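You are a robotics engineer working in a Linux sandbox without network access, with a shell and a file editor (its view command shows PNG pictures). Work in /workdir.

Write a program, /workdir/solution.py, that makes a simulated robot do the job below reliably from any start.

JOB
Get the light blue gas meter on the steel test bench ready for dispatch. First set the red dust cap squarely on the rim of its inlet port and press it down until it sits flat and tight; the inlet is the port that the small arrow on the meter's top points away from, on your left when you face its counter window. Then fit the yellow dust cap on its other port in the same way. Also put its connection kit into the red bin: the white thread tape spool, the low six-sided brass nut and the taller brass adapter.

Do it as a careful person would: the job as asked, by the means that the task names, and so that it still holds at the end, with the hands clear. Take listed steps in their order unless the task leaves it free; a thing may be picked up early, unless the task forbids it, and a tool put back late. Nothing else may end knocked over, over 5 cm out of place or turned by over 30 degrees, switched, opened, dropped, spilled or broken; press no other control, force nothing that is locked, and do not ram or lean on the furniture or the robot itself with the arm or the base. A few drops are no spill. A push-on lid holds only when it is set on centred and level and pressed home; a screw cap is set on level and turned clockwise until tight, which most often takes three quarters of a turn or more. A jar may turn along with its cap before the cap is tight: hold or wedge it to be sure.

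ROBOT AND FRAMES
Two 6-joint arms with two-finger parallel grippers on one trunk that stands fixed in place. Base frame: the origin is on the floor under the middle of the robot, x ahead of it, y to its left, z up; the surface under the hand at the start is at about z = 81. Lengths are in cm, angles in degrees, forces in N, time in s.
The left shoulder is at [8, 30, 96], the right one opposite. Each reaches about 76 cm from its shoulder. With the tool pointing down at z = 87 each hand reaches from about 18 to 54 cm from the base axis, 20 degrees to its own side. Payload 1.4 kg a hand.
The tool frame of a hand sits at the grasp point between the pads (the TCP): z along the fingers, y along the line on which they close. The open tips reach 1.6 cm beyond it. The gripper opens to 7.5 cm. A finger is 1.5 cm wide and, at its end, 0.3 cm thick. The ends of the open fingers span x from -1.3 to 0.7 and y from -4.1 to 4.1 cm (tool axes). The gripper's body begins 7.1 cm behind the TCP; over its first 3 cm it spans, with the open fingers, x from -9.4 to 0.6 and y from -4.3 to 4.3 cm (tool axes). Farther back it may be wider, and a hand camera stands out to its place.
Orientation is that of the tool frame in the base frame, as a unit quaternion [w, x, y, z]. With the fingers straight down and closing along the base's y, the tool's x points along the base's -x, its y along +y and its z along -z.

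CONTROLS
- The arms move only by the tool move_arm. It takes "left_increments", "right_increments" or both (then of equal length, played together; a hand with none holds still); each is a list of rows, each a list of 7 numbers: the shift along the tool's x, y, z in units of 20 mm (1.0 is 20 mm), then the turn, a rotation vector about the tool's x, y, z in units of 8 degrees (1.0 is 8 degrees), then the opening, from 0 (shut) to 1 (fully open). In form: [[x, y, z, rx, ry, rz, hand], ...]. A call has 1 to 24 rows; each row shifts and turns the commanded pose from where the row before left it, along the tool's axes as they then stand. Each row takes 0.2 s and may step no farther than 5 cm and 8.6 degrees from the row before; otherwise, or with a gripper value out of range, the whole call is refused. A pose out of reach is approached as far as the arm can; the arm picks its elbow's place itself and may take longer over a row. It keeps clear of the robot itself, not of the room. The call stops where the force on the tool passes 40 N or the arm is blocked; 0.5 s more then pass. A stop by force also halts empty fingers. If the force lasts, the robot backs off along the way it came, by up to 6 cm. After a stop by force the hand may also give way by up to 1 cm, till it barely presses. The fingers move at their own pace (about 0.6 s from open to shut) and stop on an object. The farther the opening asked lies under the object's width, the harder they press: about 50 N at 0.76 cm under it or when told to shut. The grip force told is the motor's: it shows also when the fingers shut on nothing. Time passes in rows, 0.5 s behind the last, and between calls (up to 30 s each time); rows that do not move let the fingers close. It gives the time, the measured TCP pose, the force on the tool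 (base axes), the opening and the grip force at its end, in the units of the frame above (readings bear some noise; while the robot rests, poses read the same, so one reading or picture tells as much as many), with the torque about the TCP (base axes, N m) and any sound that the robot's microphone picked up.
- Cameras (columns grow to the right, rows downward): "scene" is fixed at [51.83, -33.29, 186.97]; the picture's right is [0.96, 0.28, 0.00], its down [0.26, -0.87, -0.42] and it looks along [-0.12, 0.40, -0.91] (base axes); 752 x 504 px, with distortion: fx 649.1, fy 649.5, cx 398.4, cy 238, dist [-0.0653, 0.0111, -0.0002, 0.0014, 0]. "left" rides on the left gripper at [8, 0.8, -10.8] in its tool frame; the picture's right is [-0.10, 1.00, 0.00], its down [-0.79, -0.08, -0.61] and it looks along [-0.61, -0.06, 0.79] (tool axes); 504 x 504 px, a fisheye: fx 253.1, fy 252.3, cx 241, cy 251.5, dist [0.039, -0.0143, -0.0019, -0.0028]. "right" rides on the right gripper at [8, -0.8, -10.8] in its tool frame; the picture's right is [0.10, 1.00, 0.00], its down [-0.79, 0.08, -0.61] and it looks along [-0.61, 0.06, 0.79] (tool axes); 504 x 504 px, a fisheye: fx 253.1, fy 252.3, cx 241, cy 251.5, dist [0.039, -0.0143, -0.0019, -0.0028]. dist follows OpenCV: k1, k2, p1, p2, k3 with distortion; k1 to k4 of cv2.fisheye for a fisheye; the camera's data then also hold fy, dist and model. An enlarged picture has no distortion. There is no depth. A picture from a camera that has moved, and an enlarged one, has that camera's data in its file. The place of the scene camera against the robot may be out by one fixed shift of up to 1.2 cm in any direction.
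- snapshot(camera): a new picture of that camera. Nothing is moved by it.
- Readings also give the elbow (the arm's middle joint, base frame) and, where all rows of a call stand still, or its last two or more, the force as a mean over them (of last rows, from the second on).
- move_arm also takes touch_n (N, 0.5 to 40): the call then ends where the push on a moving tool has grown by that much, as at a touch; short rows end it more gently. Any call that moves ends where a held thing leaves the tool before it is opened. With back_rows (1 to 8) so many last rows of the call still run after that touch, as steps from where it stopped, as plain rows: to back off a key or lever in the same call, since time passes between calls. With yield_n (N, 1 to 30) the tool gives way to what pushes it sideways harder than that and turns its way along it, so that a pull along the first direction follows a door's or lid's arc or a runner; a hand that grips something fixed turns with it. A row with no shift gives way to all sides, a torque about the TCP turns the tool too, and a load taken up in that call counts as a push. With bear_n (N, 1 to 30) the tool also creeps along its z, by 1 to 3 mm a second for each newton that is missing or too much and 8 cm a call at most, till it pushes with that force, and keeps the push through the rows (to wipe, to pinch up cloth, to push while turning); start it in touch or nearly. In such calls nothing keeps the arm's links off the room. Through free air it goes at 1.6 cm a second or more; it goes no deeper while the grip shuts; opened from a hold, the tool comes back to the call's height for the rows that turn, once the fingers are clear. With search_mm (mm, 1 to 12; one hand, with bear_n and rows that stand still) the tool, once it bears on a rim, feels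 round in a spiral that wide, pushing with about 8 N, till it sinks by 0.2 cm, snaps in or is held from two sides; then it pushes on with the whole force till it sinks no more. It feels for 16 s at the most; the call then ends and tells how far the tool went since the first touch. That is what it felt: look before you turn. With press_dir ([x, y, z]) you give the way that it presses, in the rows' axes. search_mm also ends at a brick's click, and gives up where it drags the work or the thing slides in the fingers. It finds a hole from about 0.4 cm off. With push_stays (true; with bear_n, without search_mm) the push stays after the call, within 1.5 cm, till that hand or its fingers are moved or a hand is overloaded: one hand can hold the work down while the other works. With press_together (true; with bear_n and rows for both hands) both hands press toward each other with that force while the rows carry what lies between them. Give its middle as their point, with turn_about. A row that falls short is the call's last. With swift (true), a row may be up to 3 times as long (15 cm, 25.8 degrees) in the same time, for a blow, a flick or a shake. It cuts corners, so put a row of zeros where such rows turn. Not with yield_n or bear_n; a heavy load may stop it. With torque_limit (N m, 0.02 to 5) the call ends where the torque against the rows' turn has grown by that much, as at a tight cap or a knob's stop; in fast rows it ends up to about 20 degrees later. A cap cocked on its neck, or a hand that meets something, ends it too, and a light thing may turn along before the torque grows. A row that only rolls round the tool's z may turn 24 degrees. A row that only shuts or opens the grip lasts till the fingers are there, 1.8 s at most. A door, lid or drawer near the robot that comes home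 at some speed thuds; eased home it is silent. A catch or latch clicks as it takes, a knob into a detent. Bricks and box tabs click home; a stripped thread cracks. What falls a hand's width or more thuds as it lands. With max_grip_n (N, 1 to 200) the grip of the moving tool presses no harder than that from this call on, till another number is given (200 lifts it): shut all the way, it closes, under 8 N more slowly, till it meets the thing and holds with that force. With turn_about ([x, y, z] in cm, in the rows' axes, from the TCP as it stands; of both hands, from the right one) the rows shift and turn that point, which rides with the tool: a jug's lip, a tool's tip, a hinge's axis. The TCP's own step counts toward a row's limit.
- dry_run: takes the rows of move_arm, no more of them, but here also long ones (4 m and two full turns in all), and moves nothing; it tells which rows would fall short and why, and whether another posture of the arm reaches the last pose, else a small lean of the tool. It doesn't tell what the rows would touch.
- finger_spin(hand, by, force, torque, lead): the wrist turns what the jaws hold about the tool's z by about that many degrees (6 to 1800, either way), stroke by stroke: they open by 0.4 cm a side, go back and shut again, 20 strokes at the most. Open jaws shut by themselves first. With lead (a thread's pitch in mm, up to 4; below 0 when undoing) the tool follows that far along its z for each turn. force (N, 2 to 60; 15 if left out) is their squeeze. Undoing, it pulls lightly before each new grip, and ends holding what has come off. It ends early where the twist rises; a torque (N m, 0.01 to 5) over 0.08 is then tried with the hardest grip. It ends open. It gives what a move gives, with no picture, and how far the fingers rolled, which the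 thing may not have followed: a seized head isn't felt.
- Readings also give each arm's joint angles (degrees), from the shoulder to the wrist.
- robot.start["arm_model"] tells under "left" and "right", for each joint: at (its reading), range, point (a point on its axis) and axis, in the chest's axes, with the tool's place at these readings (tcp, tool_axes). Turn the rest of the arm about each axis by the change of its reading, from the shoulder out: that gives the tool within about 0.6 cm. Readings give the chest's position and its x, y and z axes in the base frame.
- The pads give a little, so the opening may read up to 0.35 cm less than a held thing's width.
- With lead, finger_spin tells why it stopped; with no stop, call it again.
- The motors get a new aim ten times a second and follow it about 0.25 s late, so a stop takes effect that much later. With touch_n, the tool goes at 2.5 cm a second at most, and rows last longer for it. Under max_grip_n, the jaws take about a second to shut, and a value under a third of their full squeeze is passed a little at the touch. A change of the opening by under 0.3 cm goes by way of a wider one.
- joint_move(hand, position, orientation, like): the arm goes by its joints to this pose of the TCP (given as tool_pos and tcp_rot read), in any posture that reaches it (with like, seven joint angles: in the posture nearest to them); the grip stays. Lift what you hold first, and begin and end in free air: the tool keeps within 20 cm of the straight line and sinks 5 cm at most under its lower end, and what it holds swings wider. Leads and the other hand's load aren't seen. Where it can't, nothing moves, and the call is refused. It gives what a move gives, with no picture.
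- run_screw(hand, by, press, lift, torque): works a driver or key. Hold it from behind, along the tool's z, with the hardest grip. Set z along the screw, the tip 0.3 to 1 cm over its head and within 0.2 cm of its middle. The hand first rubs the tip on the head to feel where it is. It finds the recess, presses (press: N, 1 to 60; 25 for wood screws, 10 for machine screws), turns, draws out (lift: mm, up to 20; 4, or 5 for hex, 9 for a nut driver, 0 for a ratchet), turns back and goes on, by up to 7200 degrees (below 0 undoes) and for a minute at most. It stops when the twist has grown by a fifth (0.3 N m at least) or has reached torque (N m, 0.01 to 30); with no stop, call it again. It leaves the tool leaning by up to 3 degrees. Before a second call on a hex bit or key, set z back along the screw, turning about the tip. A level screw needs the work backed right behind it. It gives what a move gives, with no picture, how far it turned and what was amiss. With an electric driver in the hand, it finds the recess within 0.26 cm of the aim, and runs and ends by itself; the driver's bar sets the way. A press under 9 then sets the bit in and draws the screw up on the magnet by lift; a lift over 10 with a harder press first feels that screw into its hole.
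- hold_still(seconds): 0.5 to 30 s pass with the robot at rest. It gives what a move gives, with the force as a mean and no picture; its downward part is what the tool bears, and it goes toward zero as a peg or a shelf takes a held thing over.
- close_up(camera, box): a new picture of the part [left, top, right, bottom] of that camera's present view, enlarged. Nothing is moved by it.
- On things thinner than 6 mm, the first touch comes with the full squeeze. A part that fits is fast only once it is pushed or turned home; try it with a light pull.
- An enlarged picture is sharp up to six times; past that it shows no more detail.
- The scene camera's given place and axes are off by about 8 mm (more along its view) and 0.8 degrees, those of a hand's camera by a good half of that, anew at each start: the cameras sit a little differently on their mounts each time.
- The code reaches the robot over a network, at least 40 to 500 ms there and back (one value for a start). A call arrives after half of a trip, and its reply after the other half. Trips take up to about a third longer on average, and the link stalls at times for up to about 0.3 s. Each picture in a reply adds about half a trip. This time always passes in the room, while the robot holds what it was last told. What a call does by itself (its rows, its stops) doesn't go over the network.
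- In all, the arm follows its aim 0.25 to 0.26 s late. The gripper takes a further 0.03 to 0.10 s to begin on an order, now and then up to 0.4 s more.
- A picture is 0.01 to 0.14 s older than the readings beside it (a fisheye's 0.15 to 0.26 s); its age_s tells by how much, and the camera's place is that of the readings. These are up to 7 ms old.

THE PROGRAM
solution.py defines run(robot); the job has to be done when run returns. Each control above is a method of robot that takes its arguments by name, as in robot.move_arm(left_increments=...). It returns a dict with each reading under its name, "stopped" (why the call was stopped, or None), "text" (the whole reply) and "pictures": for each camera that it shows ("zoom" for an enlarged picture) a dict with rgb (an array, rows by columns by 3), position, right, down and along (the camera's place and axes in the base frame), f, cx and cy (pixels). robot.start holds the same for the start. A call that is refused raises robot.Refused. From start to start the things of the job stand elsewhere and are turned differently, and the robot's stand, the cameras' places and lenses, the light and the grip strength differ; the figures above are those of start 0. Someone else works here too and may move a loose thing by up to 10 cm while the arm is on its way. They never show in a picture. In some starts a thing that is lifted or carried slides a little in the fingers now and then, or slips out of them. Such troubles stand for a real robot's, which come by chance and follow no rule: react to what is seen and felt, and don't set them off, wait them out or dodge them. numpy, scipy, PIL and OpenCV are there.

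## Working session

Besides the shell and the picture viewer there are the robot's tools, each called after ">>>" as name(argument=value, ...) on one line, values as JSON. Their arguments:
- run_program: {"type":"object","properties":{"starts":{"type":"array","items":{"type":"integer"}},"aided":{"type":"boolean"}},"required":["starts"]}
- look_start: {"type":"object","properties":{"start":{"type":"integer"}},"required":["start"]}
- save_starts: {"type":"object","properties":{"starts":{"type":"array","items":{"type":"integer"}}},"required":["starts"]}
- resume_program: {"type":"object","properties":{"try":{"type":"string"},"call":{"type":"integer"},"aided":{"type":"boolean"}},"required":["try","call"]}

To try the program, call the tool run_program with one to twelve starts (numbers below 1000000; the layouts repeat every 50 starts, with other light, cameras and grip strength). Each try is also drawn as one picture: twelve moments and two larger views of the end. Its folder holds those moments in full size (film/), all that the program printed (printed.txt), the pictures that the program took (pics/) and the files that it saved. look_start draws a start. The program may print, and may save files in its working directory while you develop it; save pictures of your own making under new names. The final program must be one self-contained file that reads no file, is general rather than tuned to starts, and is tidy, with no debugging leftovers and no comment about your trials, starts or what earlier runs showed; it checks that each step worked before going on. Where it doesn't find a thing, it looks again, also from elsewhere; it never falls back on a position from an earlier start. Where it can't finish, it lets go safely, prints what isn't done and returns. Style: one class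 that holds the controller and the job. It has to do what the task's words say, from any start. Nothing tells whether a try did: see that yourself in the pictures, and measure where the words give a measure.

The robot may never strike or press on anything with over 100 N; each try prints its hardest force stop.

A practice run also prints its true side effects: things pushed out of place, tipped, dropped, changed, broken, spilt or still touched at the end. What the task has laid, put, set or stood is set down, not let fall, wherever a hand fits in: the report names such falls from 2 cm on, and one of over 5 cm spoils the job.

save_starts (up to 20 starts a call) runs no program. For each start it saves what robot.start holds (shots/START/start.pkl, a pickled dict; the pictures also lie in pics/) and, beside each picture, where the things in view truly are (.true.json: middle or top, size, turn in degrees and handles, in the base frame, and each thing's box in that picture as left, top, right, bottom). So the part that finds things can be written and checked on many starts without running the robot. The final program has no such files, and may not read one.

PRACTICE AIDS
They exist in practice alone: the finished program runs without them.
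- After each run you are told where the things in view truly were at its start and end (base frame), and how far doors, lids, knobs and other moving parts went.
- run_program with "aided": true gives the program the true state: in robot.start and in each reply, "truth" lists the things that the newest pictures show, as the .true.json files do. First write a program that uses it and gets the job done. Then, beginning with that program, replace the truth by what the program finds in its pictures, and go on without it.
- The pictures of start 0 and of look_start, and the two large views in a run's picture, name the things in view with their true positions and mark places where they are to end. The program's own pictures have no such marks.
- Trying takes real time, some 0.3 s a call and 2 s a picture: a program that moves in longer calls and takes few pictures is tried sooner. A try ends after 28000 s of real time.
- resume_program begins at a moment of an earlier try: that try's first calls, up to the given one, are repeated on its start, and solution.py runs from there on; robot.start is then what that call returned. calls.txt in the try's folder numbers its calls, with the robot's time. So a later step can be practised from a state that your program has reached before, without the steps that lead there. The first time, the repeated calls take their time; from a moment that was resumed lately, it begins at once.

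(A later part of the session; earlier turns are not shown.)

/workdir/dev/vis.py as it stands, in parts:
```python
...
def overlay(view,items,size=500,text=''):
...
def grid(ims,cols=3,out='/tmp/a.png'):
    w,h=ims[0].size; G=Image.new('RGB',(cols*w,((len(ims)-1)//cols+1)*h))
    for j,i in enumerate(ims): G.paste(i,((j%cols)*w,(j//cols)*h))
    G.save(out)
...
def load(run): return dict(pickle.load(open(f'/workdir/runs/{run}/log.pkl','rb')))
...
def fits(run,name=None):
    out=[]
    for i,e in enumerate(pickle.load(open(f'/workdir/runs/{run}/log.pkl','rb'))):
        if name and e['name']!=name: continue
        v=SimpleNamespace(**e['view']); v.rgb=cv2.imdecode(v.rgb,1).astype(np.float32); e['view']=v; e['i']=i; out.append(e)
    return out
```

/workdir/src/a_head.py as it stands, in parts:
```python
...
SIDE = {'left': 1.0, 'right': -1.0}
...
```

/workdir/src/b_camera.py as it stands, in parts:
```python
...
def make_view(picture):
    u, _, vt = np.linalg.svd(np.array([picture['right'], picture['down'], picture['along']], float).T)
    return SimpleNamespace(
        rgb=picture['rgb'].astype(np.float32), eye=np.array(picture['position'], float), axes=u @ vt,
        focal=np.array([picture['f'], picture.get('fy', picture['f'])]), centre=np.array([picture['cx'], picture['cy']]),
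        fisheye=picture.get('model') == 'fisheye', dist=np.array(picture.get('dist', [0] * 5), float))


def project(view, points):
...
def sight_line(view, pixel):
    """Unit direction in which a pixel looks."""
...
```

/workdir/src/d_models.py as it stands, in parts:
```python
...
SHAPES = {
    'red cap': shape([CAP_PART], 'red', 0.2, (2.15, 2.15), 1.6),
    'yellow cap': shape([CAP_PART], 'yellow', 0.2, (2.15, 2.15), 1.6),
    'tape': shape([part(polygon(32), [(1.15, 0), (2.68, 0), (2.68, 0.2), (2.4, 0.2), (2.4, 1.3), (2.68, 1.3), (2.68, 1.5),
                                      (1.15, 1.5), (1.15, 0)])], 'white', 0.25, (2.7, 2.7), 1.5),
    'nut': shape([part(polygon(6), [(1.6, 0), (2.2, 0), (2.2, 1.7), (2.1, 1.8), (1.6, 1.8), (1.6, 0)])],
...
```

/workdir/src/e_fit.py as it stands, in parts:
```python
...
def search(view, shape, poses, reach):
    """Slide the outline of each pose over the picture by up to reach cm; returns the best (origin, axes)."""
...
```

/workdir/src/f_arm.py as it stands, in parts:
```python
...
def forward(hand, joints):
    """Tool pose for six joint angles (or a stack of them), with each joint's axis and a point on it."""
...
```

>>> run_program(starts=[1,2,5], aided=true)

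```text
start 1: the program ran to its end; ended at 131 s after 52 calls; force stops 0; side effects: none; picture: runs/014_start1/film.png
truly, at the start (base frame, cm): gas meter middle [58.1, -2.9, 95.0], turned 76.0 degrees; thread tape middle [50.0, 26.2, 81.7], turned 50.0 degrees; flat-cell bin middle [64.0, 27.2, 85.0], turned 0.0 degrees; union nut middle [52.3, 49.8, 81.9], turned -156.0 degrees; brass adapter middle [65.0, 40.3, 83.0], turned -158.0 degrees; dust cap middle [51.0, -32.0, 81.8], turned -90.0 degrees; dust cap middle [53.0, -26.0, 81.8], turned -90.0 degrees; clamp button middle [44.6, 42.5, 76.7], slid to -0.0 (shut 0.0, open 0.4); left flap latch middle [46.4, 36.8, 58.4], slid to 0.0 (shut 0.0, open 2.0); flow nozzle middle [74.0, 31.2, 83.1], turned -70.0 degrees; jack knob middle [74.5, -23.0, 85.2], turned to 1079.3 degrees (shut 0.0, open 1080.0); worn gasket middle [73.5, 21.2, 81.1], turned -90.0 degrees; flow nozzle middle [74.5, 38.2, 83.1], turned -90.0 degrees; blanking cap middle [75.0, -42.0, 81.3], turned -90.0 degrees; pipe clamp middle [74.9, -51.2, 81.7], turned 110.0 degrees
truly, at the end (base frame, cm): gas meter middle [58.1, -2.9, 95.0], turned 76.0 degrees; thread tape middle [50.0, 26.2, 81.7], turned 50.0 degrees; flat-cell bin middle [64.0, 27.2, 85.0], turned 0.0 degrees; union nut middle [52.3, 49.8, 81.9], turned -156.0 degrees; brass adapter middle [65.0, 40.3, 83.0], turned -158.0 degrees; clamp button middle [44.6, 42.5, 76.7], slid to -0.0 (shut 0.0, open 0.4); dust cap middle [51.0, -32.0, 81.8], turned -90.0 degrees; dust cap middle [53.0, -26.0, 81.8], turned -90.0 degrees
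truly, parts that move: clamp button slides from 0 (shut) to 4 (open) mm: -0 at the start, -0 to -0 on the way, -0 at the end; left flap latch slides from 0 (shut) to 20 (open) mm: 0 at the start, 0 to 0 on the way, 0 at the end; jack knob turns from 0 (shut) to 1080 (open) degrees: 1079.3 at the start, 1079.3 to 1079.3 on the way, 1079.3 at the end; right flap latch slides from 0 (shut) to 20 (open) mm: 0 at the start, 0 to 0 on the way, 0 at the end

start 2: the program ran to its end; ended at 132 s after 52 calls; force stops 0; side effects: none; picture: runs/014_start2/film.png
truly, at the start (base frame, cm): gas meter middle [62.2, 0.3, 95.0], turned -179.0 degrees; thread tape middle [51.1, 15.5, 81.7], turned -147.0 degrees; flat-cell bin middle [64.0, 23.3, 85.0], turned 0.0 degrees; union nut middle [58.7, 39.9, 81.9], turned 55.0 degrees; brass adapter middle [51.4, 45.8, 83.0], turned -44.0 degrees; dust cap middle [51.0, -32.0, 81.8], turned -90.0 degrees; dust cap middle [53.0, -26.0, 81.8], turned -90.0 degrees; clamp button middle [44.6, 42.5, 76.7], slid to -0.0 (shut 0.0, open 0.4); left flap latch middle [46.4, 36.8, 58.4], slid to 0.0 (shut 0.0, open 2.0); flow nozzle middle [74.0, 27.3, 83.1], turned -70.0 degrees; flow nozzle middle [74.5, 34.3, 83.1], turned -90.0 degrees; jack knob middle [74.5, -23.0, 85.2], turned to 1079.3 degrees (shut 0.0, open 1080.0); worn gasket middle [73.5, 17.3, 81.1], turned -90.0 degrees; blanking cap middle [75.0, -42.0, 81.3], turned -90.0 degrees; pipe clamp middle [74.9, -51.2, 81.7], turned 110.0 degrees
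truly, at the end (base frame, cm): gas meter middle [62.2, 0.3, 95.0], turned -179.0 degrees; thread tape middle [51.1, 15.5, 81.7], turned -147.0 degrees; flat-cell bin middle [64.0, 23.3, 85.0], turned 0.0 degrees; union nut middle [58.7, 39.9, 81.9], turned 55.0 degrees; brass adapter middle [51.4, 45.8, 83.0], turned -44.0 degrees; clamp button middle [44.6, 42.5, 76.7], slid to -0.0 (shut 0.0, open 0.4); dust cap middle [51.0, -32.0, 81.8], turned -90.0 degrees; dust cap middle [53.0, -26.0, 81.8], turned -90.0 degrees
truly, parts that move: clamp button slides from 0 (shut) to 4 (open) mm: -0 at the start, -0 to -0 on the way, -0 at the end; left flap latch slides from 0 (shut) to 20 (open) mm: 0 at the start, 0 to 0 on the way, 0 at the end; jack knob turns from 0 (shut) to 1080 (open) degrees: 1079.3 at the start, 1079.3 to 1079.3 on the way, 1079.3 at the end; right flap latch slides from 0 (shut) to 20 (open) mm: 0 at the start, 0 to 0 on the way, 0 at the end

start 5: the program ran to its end; ended at 138 s after 52 calls; force stops 0; side effects: none; picture: runs/014_start5/film.png
truly, at the start (base frame, cm): gas meter middle [58.5, -11.1, 95.0], turned -90.0 degrees; thread tape middle [47.7, 10.5, 81.7], turned 102.0 degrees; flat-cell bin middle [61.7, 13.4, 85.0], turned -9.0 degrees; union nut middle [48.4, 33.4, 81.9], turned 49.0 degrees; brass adapter middle [67.6, 25.9, 83.0], turned 21.0 degrees; dust cap middle [51.0, -32.0, 81.8], turned -90.0 degrees; dust cap middle [53.0, -26.0, 81.8], turned -90.0 degrees; clamp button middle [44.6, 42.5, 76.7], slid to -0.0 (shut 0.0, open 0.4); left flap latch middle [46.4, 36.8, 58.4], slid to 0.0 (shut 0.0, open 2.0); flow nozzle middle [74.5, 24.9, 83.1], turned -90.0 degrees; jack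 knob middle [74.5, -23.0, 85.2], turned to 1079.3 degrees (shut 0.0, open 1080.0); flow nozzle middle [74.0, 17.9, 83.1], turned -70.0 degrees; blanking cap middle [75.0, -42.0, 81.3], turned -90.0 degrees; gasket middle [75.0, -12.1, 81.1], turned -90.0 degrees; pipe clamp middle [74.9, -51.2, 81.7], turned 110.0 degrees; worn gasket middle [73.5, 7.9, 81.1], turned -90.0 degrees
truly, at the end (base frame, cm): gas meter middle [58.5, -11.1, 95.0], turned -90.0 degrees; thread tape middle [47.7, 10.5, 81.7], turned 102.0 degrees; flat-cell bin middle [61.7, 13.4, 85.0], turned -9.0 degrees; union nut middle [48.4, 33.4, 81.9], turned 49.0 degrees; brass adapter middle [67.6, 25.9, 83.0], turned 21.0 degrees; clamp button middle [44.6, 42.5, 76.7], slid to -0.0 (shut 0.0, open 0.4); dust cap middle [51.0, -32.0, 81.8], turned -90.0 degrees; dust cap middle [53.0, -26.0, 81.8], turned -90.0 degrees
truly, parts that move: clamp button slides from 0 (shut) to 4 (open) mm: -0 at the start, -0 to -0 on the way, -0 at the end; left flap latch slides from 0 (shut) to 20 (open) mm: 0 at the start, 0 to 0 on the way, 0 at the end; jack knob turns from 0 (shut) to 1080 (open) degrees: 1079.3 at the start, 1079.3 to 1079.3 on the way, 1079.3 at the end; right flap latch slides from 0 (shut) to 20 (open) mm: 0 at the start, 0 to 0 on the way, 0 at the end
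```

>>> save_starts(starts=[50,51,52,53,54,55,56,57,58,59,60,61,62,63,64,65,66,67,68,69])

```text
shots/50: start.pkl, pics/000_scene.true.json, pics/000_right.true.json, pics/000_left.true.json
shots/51: start.pkl, pics/000_scene.true.json, pics/000_right.true.json, pics/000_left.true.json
shots/52: start.pkl, pics/000_scene.true.json, pics/000_right.true.json, pics/000_left.true.json
shots/53: start.pkl, pics/000_scene.true.json, pics/000_right.true.json, pics/000_left.true.json
shots/54: start.pkl, pics/000_scene.true.json, pics/000_right.true.json, pics/000_left.true.json
shots/55: start.pkl, pics/000_scene.true.json, pics/000_right.true.json, pics/000_left.true.json
shots/56: start.pkl, pics/000_scene.true.json, pics/000_right.true.json, pics/000_left.true.json
shots/57: start.pkl, pics/000_scene.true.json, pics/000_right.true.json, pics/000_left.true.json
shots/58: start.pkl, pics/000_scene.true.json, pics/000_right.true.json, pics/000_left.true.json
shots/59: start.pkl, pics/000_scene.true.json, pics/000_right.true.json, pics/000_left.true.json
shots/60: start.pkl, pics/000_scene.true.json, pics/000_right.true.json, pics/000_left.true.json
shots/61: start.pkl, pics/000_scene.true.json, pics/000_right.true.json, pics/000_left.true.json
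shots/62: start.pkl, pics/000_scene.true.json, pics/000_right.true.json, pics/000_left.true.json
shots/63: start.pkl, pics/000_scene.true.json, pics/000_right.true.json, pics/000_left.true.json
shots/64: start.pkl, pics/000_scene.true.json, pics/000_right.true.json, pics/000_left.true.json
shots/65: start.pkl, pics/000_scene.true.json, pics/000_right.true.json, pics/000_left.true.json
shots/66: start.pkl, pics/000_scene.true.json, pics/000_right.true.json, pics/000_left.true.json
shots/67: start.pkl, pics/000_scene.true.json, pics/000_right.true.json, pics/000_left.true.json
shots/68: start.pkl, pics/000_scene.true.json, pics/000_right.true.json, pics/000_left.true.json
shots/69: start.pkl, pics/000_scene.true.json, pics/000_right.true.json, pics/000_left.true.json
```

```bash
cd /workdir; cat > /tmp/s1.py <<'E'
import sys; sys.path.insert(0,'/workdir/dev')
from vis import *
for st in (1,2,5):
    D=pickle.load(open(f'runs/014_start{st}/log.pkl','rb')); L=D['L']
    for h in SIDE:
        R=[l for l in L if l[0]==h]; print(st,h,'start->still',(R[1][3]-R[0][3]).round(1))
        for a,b in list(zip(R[2::2],R[3::2]))[::2]:
            la,lb=a[2]-a[4],b[2]-b[4]; p=forward(h,np.array([a[2],a[3],b[3]]))[0]
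            print('   e',a[1][0],'bias',((la+lb)/2).round(1),'fric',((la-lb)/2).round(1),'ik-read',(a[3]-a[4]).round(1)[1:4],'pos',((p[1]+p[2])/2-p[0]).round(1))
ims=[]
for st,h in ((1,'left'),(2,'right')):
    D=pickle.load(open(f'runs/014_start{st}/log.pkl','rb')); P=[D[h,k][0]['rgb'] for k in range(4)]; print(P[0].shape)
    ims+=[Image.fromarray(P[3]),Image.fromarray(np.max(P,0))]
grid(ims,2)
E
python /tmp/s1.py
```

```text
1 left start->still [-0.  0. -0. -0.  0. -0.]
   e 100 bias [-0.1 -0.1  0.1 -0.1 -0.1  0. ] fric [0.4 0.8 0.2 0.4 0.4 0.2] ik-read [ 0.  -0.1  0. ] pos [ 0.1 -0.  -0.1]
   e 60 bias [-0.1 -0.5  0.2 -0.   0.2  0. ] fric [ 0.1  1.1 -0.1  0.7  0.4  0.2] ik-read [ 0.1 -0.1  0.1] pos [ 0.2  0.  -0.3]
   e 35 bias [-0.1 -0.9  1.1 -0.6  0.   0. ] fric [0.2 0.9 0.  0.4 0.5 0.2] ik-read [ 0.2 -0.4  0.3] pos [ 0.1  0.  -0.3]
   e 22 bias [-0.1 -1.   3.3 -1.4  0.  -0. ] fric [ 0.   0.5 -0.8  0.8  0.2  0.2] ik-read [-0.7  1.4 -0.7] pos [0.2 0.2 0.7]
1 right start->still [0. 0. 0. 0. 0. 0.]
   e 100 bias [-0.1 -0.4  0.4  0.  -0.1  0. ] fric [0.1 0.7 0.1 0.6 0.1 0.2] ik-read [-0.   0.1 -0.1] pos [ 0.1 -0.1 -0.1]
   e 60 bias [-0.2 -0.4  0.5 -0.4 -0.1  0.1] fric [ 0.2  0.9 -0.3  0.4  0.3  0.4] ik-read [ 0.1 -0.  -0.1] pos [ 0.2  0.  -0.2]
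   e 35 bias [-0.2 -0.8  2.  -0.8 -0.1  0. ] fric [ 0.2  0.7 -0.6  0.5  0.3  0.2] ik-read [ 0.1 -0.1  0.2] pos [ 0.3 -0.2  0.3]
   e 22 bias [-0.2 -2.9  4.7 -2.4  0.1 -0.1] fric [ 0.2  1.8 -1.9  1.3  0.3  0.4] ik-read [-0.2  0.4 -0.2] pos [ 0.2 -0.1 -0.6]
2 left start->still [ 0.  -0.1  0.1 -0.1 -0.  -0.1]
   e 100 bias [-0.2 -0.4  0.2  0.  -0.1 -0. ] fric [0.2 0.7 0.5 0.4 0.3 0.2] ik-read [ 0.   0.1 -0. ] pos [ 0.2  0.  -0.2]
   e 60 bias [-0.4  0.2 -0.7  0.2 -0.2 -0.2] fric [ 0.1  0.9 -0.1  0.6  0.2  0.4] ik-read [ 0.   0.  -0.1] pos [ 0.3 -0.2 -0.3]
   e 35 bias [-0.1 -0.5  0.4 -0.1  0.   0.1] fric [ 0.2  0.8 -0.1  0.6  0.4  0.2] ik-read [ 0.1 -0.2  0.1] pos [ 0.1  0.1 -0.3]
   e 22 bias [-0.1 -0.4 -0.8  0.6  0.  -0.1] fric [ 0.2  0.4 -0.7  0.6  0.2  0.3] ik-read [ 0.8 -1.5  0.8] pos [ 0.1  0.  -0.9]
2 right start->still [0. 0. 0. 0. 0. 0.]
   e 100 bias [-0.1 -0.3  0.3 -0.4  0.   0. ] fric [0.2 0.8 0.2 0.7 0.3 0.2] ik-read [ 0.   0.  -0.1] pos [ 0.1  0.  -0.1]
   e 60 bias [-0.2 -0.4  0.2 -0.1 -0.1  0.1] fric [ 0.2  1.1 -0.1  0.6  0.4  0.3] ik-read [ 0.  -0.1  0.2] pos [ 0.2  0.  -0.2]
   e 35 bias [-0.1 -0.3  0.5 -0.2 -0.1  0.1] fric [ 0.1  0.7 -0.1  0.4  0.3  0.1] ik-read [ 0.1 -0.2  0.1] pos [ 0.1 -0.  -0.1]
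   e 22 bias [-0.2 -0.6 -0.8  0.4 -0.1  0. ] fric [ 0.2  0.3 -0.1  0.1  0.4  0.2] ik-read [-0.1  0.1 -0.1] pos [ 0.2  0.1 -1.1]
5 left start->still [-0.   0.  -0.   0.  -0.   0.1]
   e 100 bias [-0.1 -0.4  0.3 -0.2  0.   0. ] fric [0.1 0.8 0.3 0.3 0.2 0.4] ik-read [-0.  0. -0.] pos [ 0.1  0.  -0.1]
   e 60 bias [-0.1 -0.4  0.4 -0.1  0.1  0.1] fric [0.1 0.5 0.7 0.2 0.4 0.3] ik-read [ 0.  -0.2  0.3] pos [ 0.1  0.1 -0.1]
   e 35 bias [-0.   0.6 -1.1  0.7  0.  -0.1] fric [ 0.2  0.6 -0.2  0.3  0.4  0.4] ik-read [-0.1  0.  -0.1] pos [ 0.1 -0.1  0.1]
   e 22 bias [ 0.  -0.7  1.2 -0.5  0.2 -0.1] fric [ 0.1  1.3 -2.8  1.7  0.2  0.4] ik-read [ 0.3 -0.6  0.4] pos [ 0.1  0.1 -0.1]
5 right start->still [0. 0. 0. 0. 0. 0.]
   e 100 bias [-0.1 -0.1  0.  -0.2 -0.1  0. ] fric [0.1 0.7 0.2 0.7 0.2 0.2] ik-read [-0.  -0.   0.1] pos [ 0.1  0.1 -0.1]
   e 60 bias [-0.1 -0.2 -0.2 -0.1  0.  -0.2] fric [ 0.2  1.  -0.4  0.8  0.4  0.2] ik-read [ 0.   0.  -0.1] pos [ 0.1  0.1 -0.4]
   e 35 bias [-0.1 -0.2  0.2 -0.2 -0.2 -0.2] fric [ 0.1  0.8 -0.   0.2  0.2  0.4] ik-read [ 0. -0.  0.] pos [ 0.1  0.  -0.1]
   e 22 bias [ 0.   0.1 -0.2  0.3  0.1 -0.2] fric [ 0.2  0.1 -0.5  0.   0.4  0.2] ik-read [-0.2  0.3 -0.2] pos [ 0.1 -0.1  0.1]
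(504, 504, 3)
(504, 504, 3)
```

View /tmp/a.png

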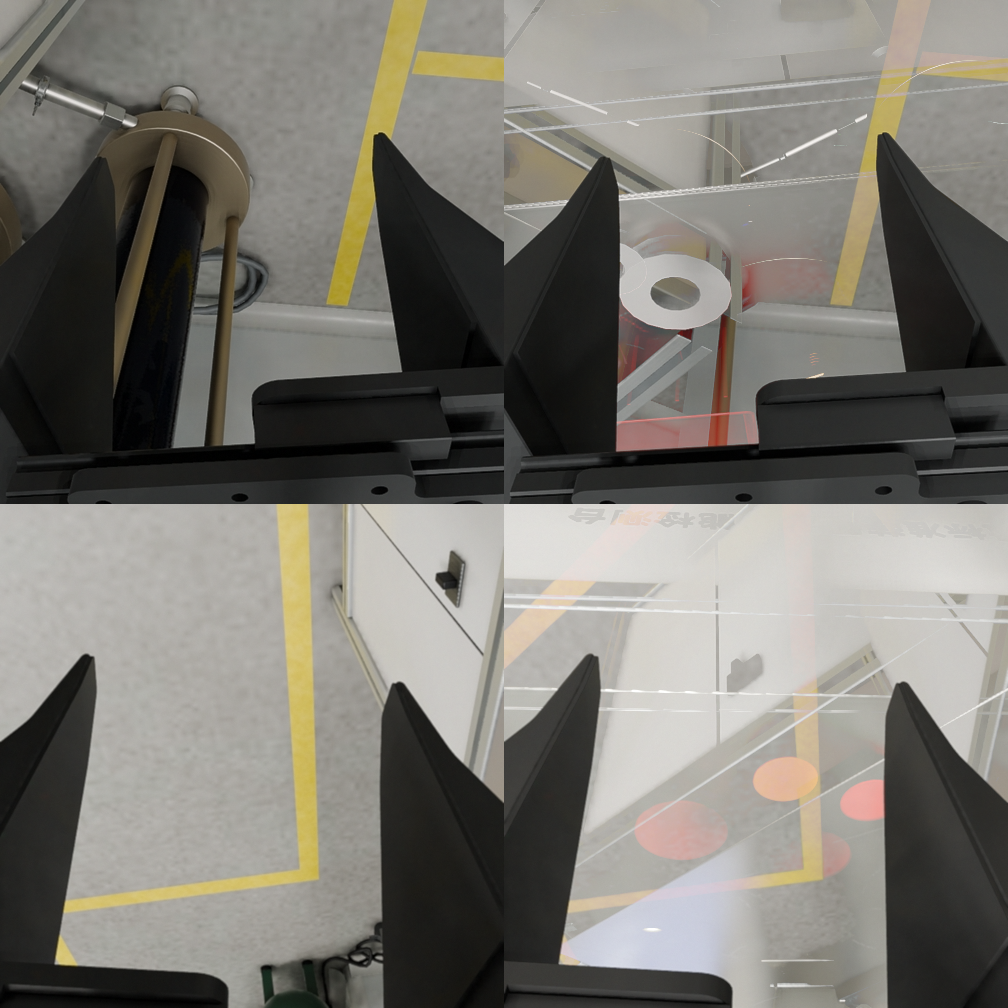

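```bash
cd /workdir; cat > /tmp/m2.py <<'E'
import sys; sys.path.insert(0,'/workdir/dev')
from vis import *
from scipy.optimize import least_squares
from scipy.ndimage import map_coordinates
def rel(pic,pose):
    v=make_view(pic); p,R=pose; v.eye=R.T@(v.eye-p); v.axes=R.T@v.axes; return v
def sdf(grey,k=1):
    level=(np.percentile(grey,20)+np.percentile(grey,55))/2
    d=np.uint8(grey<level); return (cv2.distanceTransform(d,cv2.DIST_L2,0)-cv2.distanceTransform(1-d,cv2.DIST_L2,0)-(d-.5))/k
cases=[]
for i in [*range(20),*range(50,70)]:
    S=pickle.load(open(f'shots/{i}/start.pkl','rb'))
    for h in SIDE:
        w,x,y,z=S[h+'_tcp_rot']; v=rel(S['pictures'][h],(np.array(S[h+'_tool_pos']),Rotation.from_quat([x,y,z,w]).as_matrix()))
        g=cv2.resize(v.rgb[170:360,140:350].mean(-1),None,fx=3,fy=3,interpolation=cv2.INTER_CUBIC); v.focal=v.focal*3; v.centre=(v.centre-[140,170]+.5)*3-.5
        v.s=sdf(g); v.h=h; cases.append(v)
Z=[]
for st in (1,2,5):
    D=pickle.load(open(f'runs/014_start{st}/log.pkl','rb'))
    for h in SIDE:
        v=rel(D[h,2][0],D[h,2][1]); v.rgb=np.max([D[h,k][0]['rgb'] for k in range(3)],0).astype(np.float32); v.s=sdf(v.rgb.mean(-1)); v.h=h; Z.append(v)
def poly(g):
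    V=np.array([(g[0],3.75,-1.5),(g[1],3.75,1.6),(0.65,3.75,g[2]),(0.65,g[3],g[2]),(0.65,g[4],-0.5),(0.65,g[5],-2.0)])
    P=np.vstack([np.linspace(a,b,n,endpoint=False)[1:] for a,b,n in zip(V,V[1:],(12,6,4,10,6))]); return np.vstack([P,P*[1,-1,1]])
def res(v,P,m): return map_coordinates(v.s,project(v,P-m).T[::-1],order=1,mode='nearest')
def fit(v,P):
    m=np.zeros(3)
    for sc in (10,1): m=least_squares(lambda m:res(v,P,m),m,loss='cauchy',f_scale=sc,x_scale=.1,diff_step=None).x
    return m
g=np.array([-3.5,-.8,1.6,4.05,4.6,5.2])
for it in range(5):
    P=poly(g); M=np.array([fit(v,P) for v in cases]); q=np.array([np.median(np.abs(res(v,P,m))) for v,m in zip(cases,M)]); ok=q<max(1,np.percentile(q,60))
    mean=np.mean(M[ok],0)*[1,0,1]; print(g,'n',ok.sum(),'mean',np.mean(M[ok],0),'sd',M[ok].std(0),'q',np.median(q))
    use=[(v,m-mean*(it<2)) for v,m,o in zip(cases,M,ok) if o]
    g=least_squares(lambda g:np.concatenate([res(v,poly(g),m) for v,m in use]),g,loss='cauchy',f_scale=2).x
P=poly(g); ims=[]
for v in Z:
    m=fit(v,P); print(m,np.median(np.abs(res(v,P,m))),np.percentile(np.abs(res(v,P,m)),90))
    im=Image.fromarray(v.rgb.astype(np.uint8)); d=ImageDraw.Draw(im)
    for u,w in project(v,P-m): d.ellipse([u-1,w-1,u+1,w+1],fill=(0,255,0))
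    ims.append(im.crop((0,90,504,400)))
grid(ims[:4],2)
E
python /tmp/m2.py
```

```text
[-3.5  -0.8   1.6   4.05  4.6   5.2 ] n 48 mean [0.13 0.02 0.47] sd [0.38 0.22 0.44] q 2.8811036965079992
[-2.98 -0.64  1.53  4.06  2.98  5.11] n 48 mean [-0.13  0.05  0.13] sd [0.39 0.22 0.5 ] q 2.5092321469835817
[-2.78 -0.34  1.35  3.71  3.28  5.42] n 48 mean [-0.04  0.08 -0.04] sd [0.38 0.2  0.55] q 1.4430126464629538
[-2.77 -0.33  1.35  3.71  3.27  5.43] n 48 mean [-0.02  0.08 -0.04] sd [0.42 0.22 0.55] q 1.513790937256635
[-2.76 -0.33  1.36  3.71  3.27  5.43] n 48 mean [-0.02  0.11 -0.  ] sd [0.38 0.21 0.54] q 1.5601351461732678
[ 0.67  0.18 -1.52] 0.7920871695570431 6.574241819315581
[ 0.24 -0.06  0.03] 1.0676972490783623 7.293892328271042
[-0.    0.13 -0.27] 0.9131102035881136 6.587710645403053
[-0.02  0.02  0.46] 0.5736274641767553 7.508503504941219
[ 0.04 -0.03 -0.19] 0.7354734637933689 6.0829745087617475
[ 0.44 -0.06  0.09] 0.7061872836473344 7.549045130324004
```

```bash
cd /workdir; python - <<'E'
s=open('/tmp/m2.py').read()
a=s.index('def poly'); b=s.index('def res')
s=s[:a]+'''v=Z[3]; m=np.array([-.12,.03,.3])
def back(px,ax,val):
    r=sight_line(v,px); e=v.eye+m; return e+r*(val-e[ax])/r[ax]
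for n,px,ax,val in (('in low',(383,450),1,3.75),('in mid',(380,300),1,3.75),('in cor',(380,205),1,3.75),('tip in',(391,178),1,3.75),('tip out',(403,179),0,.65),('kink',(460,258),0,.65),('low',(504,298),0,.65),('in low',(68,400),1,-3.75),('in cor',(96,188),1,-3.75),('tip in',(94,152),1,-3.75),('tip out',(84,150),0,.65),('kink',(28,216),0,.65),('low',(0,238),0,.65)): print(n,back(px,ax,val))
'''
open('/tmp/m3.py','w').write(s)
E
python /tmp/m3.py
```

```text
in low [-3.99  3.75 -3.48]
in mid [-1.95  3.75 -0.55]
in cor [-0.38  3.75  1.44]
tip in [0.59 3.75 1.28]
tip out [0.65 4.03 1.19]
kink [ 0.65  4.57 -1.74]
low [ 0.65  5.1  -2.86]
in low [-3.72 -3.75 -2.8 ]
in cor [-0.49 -3.75  1.31]
tip in [ 0.56 -3.75  1.38]
tip out [ 0.65 -3.97  1.28]
kink [ 0.65 -4.5  -1.45]
low [ 0.65 -4.81 -2.2 ]
```

```bash
cd /workdir; python - <<'E'
s=open('/tmp/m2.py').read()
a=s.index('def poly'); b=s.index('def res')
s=s[:a]+'''def poly(g):
    V=np.array([(g[0],3.75,-1.5),(g[1],3.75,g[2]),(0.65,3.75,g[2]),(0.65,g[3],g[2]),(0.65,g[4],-1.2),(0.65,g[5],-2.2)])
    P=np.vstack([np.linspace(a,b,n,endpoint=False)[1:] for a,b,n in zip(V,V[1:],(12,6,4,10,6))]); return np.vstack([P,P*[1,-1,1]])
'''+s[b:]
s=s.replace('[-3.5,-.8,1.6,4.05,4.6,5.2]','[-2.7,-.45,1.4,4.0,4.5,4.8]').replace('mean*(it<2)','mean').replace('range(5)','range(4)').replace('np.percentile(q,60)','np.percentile(q,80)')
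open('/tmp/m2.py','w').write(s)
E
python /tmp/m2.py
```

```text
[-2.7  -0.45  1.4   4.    4.5   4.8 ] n 64 mean [-0.02  0.07 -0.07] sd [0.39 0.2  0.48] q 0.8679192672681293
[-2.76 -0.42  1.48  4.03  4.5   4.94] n 64 mean [0.02 0.05 0.01] sd [0.41 0.21 0.49] q 0.7948096941871334
[-2.78 -0.47  1.44  4.02  4.48  4.91] n 64 mean [-0.01  0.05 -0.02] sd [0.4  0.22 0.5 ] q 0.7948915795905539
[-2.77 -0.46  1.47  4.03  4.5   4.93] n 64 mean [-0.    0.05  0.02] sd [0.41 0.22 0.49] q 0.8115333576498918
[ 0.6   0.19 -1.54] 0.32065327932353005 0.680993548607151
[ 0.19 -0.1  -0.07] 0.6626585028591778 2.0153934935879643
[-0.06  0.12 -0.3 ] 0.6931069506428749 1.5463179499503674
[-0.09  0.02  0.43] 0.4133270328062072 0.9084731207378416
[ 0.03 -0.02 -0.2 ] 0.3656506689454187 0.9315462752138552
[ 0.43 -0.09  0.04] 0.5502708892480541 1.65692029661441
```

```bash
cd /workdir; grep -v "skew\|best" runs/013_start2/log.txt | cut -c1-140 | awk '/\[98 /{p=1} /\[144 /{p=0} p' | cut -c1-135; grep -B6 -A8 "left the tool" runs/013_start0/log.txt | grep -v "best\|skew" | cut -c1-135; python - <<'E'
import re,glob,collections,numpy as np
D=collections.defaultdict(list)
for f in glob.glob('/workdir/runs/01[23]_*/log.txt'):
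    for l in open(f):
        m=re.search(r'fit#\d+ ([a-z ]+) (scene|hand) .* sup ([\d.]+) shown ([\d.]+) err \[(.*?)\]',l)
        if m: D[m[1],m[2],bool(np.hypot(*np.array(m[5].split(),float)[:2])<3)].append(float(m[3]))
for k in sorted(D): v=np.sort(D[k]); print(k,len(v),v[:4] if k[2] else v[-4:])
E
```

```text
[98 210] travel r at [ 54.52  -4.21 115.88] tilt 62 hd 27 op 4.18
[99 210]   fit#35 meter hand [ 63.    -1.02 104.29] yaw -179 lean [ 0.  -0.3] sup 0.75 shown 1.0 err [ 0.78  0.28 -1.28] tyaw -179.0 tt
[99 210]      arrow 0.22
[100 210]   fit#36 yellow cap hand [ 55.3   -3.65 114.31] yaw 27 lean [-1.5  1.4] sup 0.77 shown 1.0 err [ 0.7  -0.05 -1.09] tyaw -62.0
[100 210]   grip [0.91 0.12 1.68] [-0.84 -0.07 -0.53]
[101 213] travel r at [ 55.54  -1.85 112.76] tilt 61 hd 35 op 4.18
[102 213]   fit#37 port hand [ 56.36  -1.14 104.44] yaw -179 lean [-0.5 -1.1] sup 0.66 shown 1.0 err [ 0.63  0.27 -1.13] tyaw -179.0 tt
[102 213]   fit#38 thread hand [ 56.33  -1.16 104.46] yaw -179 lean [-0.4 -1.4] sup 0.75 shown 1.0 err [ 0.6   0.25 -1.11] tyaw -179.0 
[105 217]   creep 3 r at [ 55.68  -1.79 110.4 ] tilt 61 hd 35 op 4.18 miss [-0.04 -0.07  0.13] lead [ 0.  -1.1 -0.  -0.1 -0.5 -0.3]
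[106 217]   fit#39 yellow cap hand [ 56.37  -1.15 108.82] yaw 35 lean [0.2 0.9] sup 0.77 shown 1.0 err [ 0.67 -0.05 -0.98] tyaw -55.0 t
[106 217]   grip [0.91 0.09 1.68] [-0.84 -0.06 -0.54]
[107 217]   fit#40 port hand [ 57.34  -0.58 105.38] yaw -179 lean [-0.1  1.7] sup 0.51 shown 1.0 err [ 1.61  0.83 -0.19] tyaw -179.0 tt
[107 217]   fit#41 thread hand [ 57.47  -0.59 105.39] yaw -179 lean [-0.1  1.7] sup 0.34 shown 1.0 err [ 1.74  0.83 -0.18] tyaw -179.0 
[113 225]   creep 6 r at [ 56.71  -1.05 110.82] tilt 60 hd 35 op 4.18 miss [0.01 0.03 0.05] lead [-0.4  0.5 -0.4  0.6 -0.3 -0.2]
[116 228]   creep 3 r at [ 56.71  -1.1  109.85] tilt 60 hd 35 op 4.18 miss [ 0.01 -0.02  0.08] lead [-0.1 -0.5 -0.8  0.5  0.2 -0.2]
[119 230]   creep 3 r at [ 56.77  -0.99 109.44] tilt 61 hd 35 op 4.18 miss [0.06 0.11 0.27] lead [-0.2 -0.3  0.8  0.8 -0.  -0.3]
[120 232] fingers r at [ 56.61  -1.15 109.21] tilt 60 hd 35 op 5.6
[121 235]   creep 1 r at [ 56.57  -1.15 113.28] tilt 60 hd 35 op 5.6 miss [-0.04  0.    0.07] lead [-0.1  0.1  0.6 -0.4  0.3 -0.2]
[121 235] == press right yellow cap outlet
[123 237]   creep 2 r at [ 56.67  -1.14 113.55] tilt 63 hd 35 op 0.89 miss [ 0.03 -0.04  0.35] lead [-0.2 -0.5 -0.3 -0.1 -0.5  0. ]
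[124 239]   creep 1 r at [ 56.6   -1.07 110.99] tilt 62 hd 35 op 0.89 miss [-0.04  0.03 -0.01] lead [-0.2 -0.8  1.  -0.8 -0.3 -0.2]
[126 241]   creep 2 r at [ 56.62  -0.97 110.25] tilt 62 hd 35 op 0.89 miss [-0.02  0.13 -0.25] lead [-0.  -1.2  0.8 -0.9  0.3 -0.1]
[128 249]   creep 1 r at [ 56.53  -1.   114.2 ] tilt 62 hd 35 op 0.89 miss [0.06 0.03 0.06] lead [-0.   0.5 -0.5  0.5  0.3 -0.2]
[129 251]   creep 1 r at [ 56.73  -1.08 112.8 ] tilt 62 hd 35 op 0.89 miss [ 0.09  0.02 -0.4 ] lead [-0.1 -0.7  0.  -0.1  0.5 -0.2]
[131 253]   creep 2 r at [ 56.61  -1.07 110.87] tilt 62 hd 35 op 0.89 miss [-0.03  0.03 -0.13] lead [-0.1 -0.8  0.1 -0.4  0.4  0. ]
[132 254]   creep 1 r at [ 56.63  -1.04 110.48] tilt 62 hd 35 op 0.89 miss [-0.01  0.06 -0.02] lead [-0.2 -1.   0.8 -0.8 -0.3 -0.4]
[134 262]   creep 1 r at [ 56.53  -1.15 114.16] tilt 62 hd 35 op 0.89 miss [ 0.08 -0.15  0.06] lead [-0.1  0.3  0.1 -0.   0.2 -0.3]
[135 263]   creep 1 r at [ 56.63  -0.95 112.98] tilt 62 hd 35 op 0.89 miss [-0.01  0.15 -0.22] lead [ 0.1 -1.2  1.6 -1.2  0.4 -0.3]
[141 270]   creep 6 r at [ 56.64  -1.09 110.71] tilt 63 hd 35 op 0.89 miss [ 0.    0.01 -0.29] lead [ 0.1 -0.6 -0.7  0.5  0.2 -0.3]
[141 270]   creep 0 r at [ 56.64  -1.09 110.71] tilt 63 hd 35 op 0.89 miss [0.   0.01 0.21] lead [ 0.1 -0.6 -0.7  0.5  0.2 -0.3]
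yellow cap on the outlet: stopped in row 12 (right hand): the arm was blocked (hand on something outside); the commanded pose is now th
[142 272] == recover
[143 274] fingers r at [ 56.05  -1.32 109.2 ] tilt 59 hd 35 op 2.34
[376 663] == put left
[378 668]   creep 2 l at [56.27 20.78 93.15] tilt 23 hd 9 op 1.99 miss [ 0.16 -0.03 -0.22] lead [-0.5 -1.9  0.9 -1.4 -0.1 -0.3]
[380 671]   creep 2 l at [56.   20.71 87.26] tilt 23 hd 9 op 1.99 miss [-0.11 -0.1  -0.11] lead [-0.3  0.6 -0.5  0.1 -0.1  0. ]
[383 675]   creep 3 l at [56.37 20.83 85.5 ] tilt 24 hd 9 op 1.99 miss [0.26 0.02 1.43] lead [-0.2  3.6  1.7 -2.2 -0.5 -0.4]
[384 676] fingers l at [56.63 20.82 85.01] tilt 24 hd 9 op 2.99
adapter into the bin: stopped in row 5 (left hand): the held thing left the tool; the commanded pose is now the measured one
[385 678] == recover
[386 680] fingers l at [56.26 20.73 85.46] tilt 22 hd 9 op 4.39
[387 682]   creep 1 l at [56.25 20.74 91.04] tilt 22 hd 9 op 4.39 miss [-0.01  0.01 -0.42] lead [ 0.  -0.8 -0.6  0.5  0.1 -0. ]
[387 682] == stow adapter
[387 682] == locate bin left
[388 684] travel l at [52.61 17.38 97.11] tilt 26 hd -13 op 4.39
[389 684]   fit#106 bin hand [59.82 17.11 80.1 ] yaw 3 lean [0.2 1. ] sup 0.49 shown 1.0 err [ 0.92  0.61 -0.9 ] tyaw -1.0 ttilt 0
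[389 684] == locate adapter left
('adapter', 'hand', False) 16 [0.26 0.28 0.29 0.34]
('adapter', 'hand', True) 41 [0.38 0.48 0.5  0.69]
('adapter', 'scene', False) 7 [0.19 0.19 0.3  0.32]
('adapter', 'scene', True) 10 [0.76 0.77 0.79 0.83]
('bin', 'hand', False) 1 [0.41]
('bin', 'hand', True) 109 [0.32 0.38 0.38 0.38]
('bin', 'scene', False) 3 [0.18 0.19 0.28]
('bin', 'scene', True) 7 [0.41 0.45 0.48 0.48]
('meter', 'hand', True) 32 [0.48 0.52 0.52 0.53]
('meter', 'scene', True) 7 [0.64 0.72 0.8  0.83]
('nut', 'hand', False) 39 [0.42 0.43 0.45 0.46]
('nut', 'hand', True) 26 [0.55 0.63 0.63 0.64]
('nut', 'scene', False) 26 [0.42 0.43 0.44 0.45]
('nut', 'scene', True) 8 [0.4  0.59 0.63 0.7 ]
('port', 'hand', True) 30 [0.35 0.43 0.44 0.46]
('red cap', 'hand', False) 4 [0.08 0.2  0.26 0.28]
('red cap', 'hand', True) 40 [0.28 0.54 0.54 0.67]
('red cap', 'scene', False) 3 [0.09 0.26 0.36]
('red cap', 'scene', True) 7 [0.34 0.76 0.82 0.83]
('tape', 'hand', False) 5 [0.2  0.23 0.3  0.31]
('tape', 'hand', True) 34 [0.6  0.69 0.72 0.72]
('tape', 'scene', False) 5 [0.22 0.24 0.27 0.48]
('tape', 'scene', True) 7 [0.6  0.6  0.61 0.66]
('thread', 'hand', True) 30 [0.34 0.48 0.5  0.51]
('yellow cap', 'hand', False) 18 [0.43 0.43 0.44 0.47]
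('yellow cap', 'hand', True) 34 [0.48 0.66 0.67 0.67]
('yellow cap', 'scene', False) 13 [0.4  0.42 0.43 0.46]
('yellow cap', 'scene', True) 7 [0.63 0.66 0.84 0.85]
```

```bash
cd /workdir; cat > /tmp/p1.py <<'E'
import sys; sys.path.insert(0,'/workdir/dev')
from vis import *
ims=[]
for run,ks in (('013_start2',(38,41,25)),('012_start17',(30,)),('013_start0',(53,56))):
    F=fits(run)
    for k in ks: e=F[k]; ims.append(overlay(e['view'],[(SHAPES[e['name']],e['origin'],e['axes'])],400,f"{run} {k} {e['support']:.2f}"))
grid(ims,3)
E
python /tmp/p1.py
```

```text
(no output)
```

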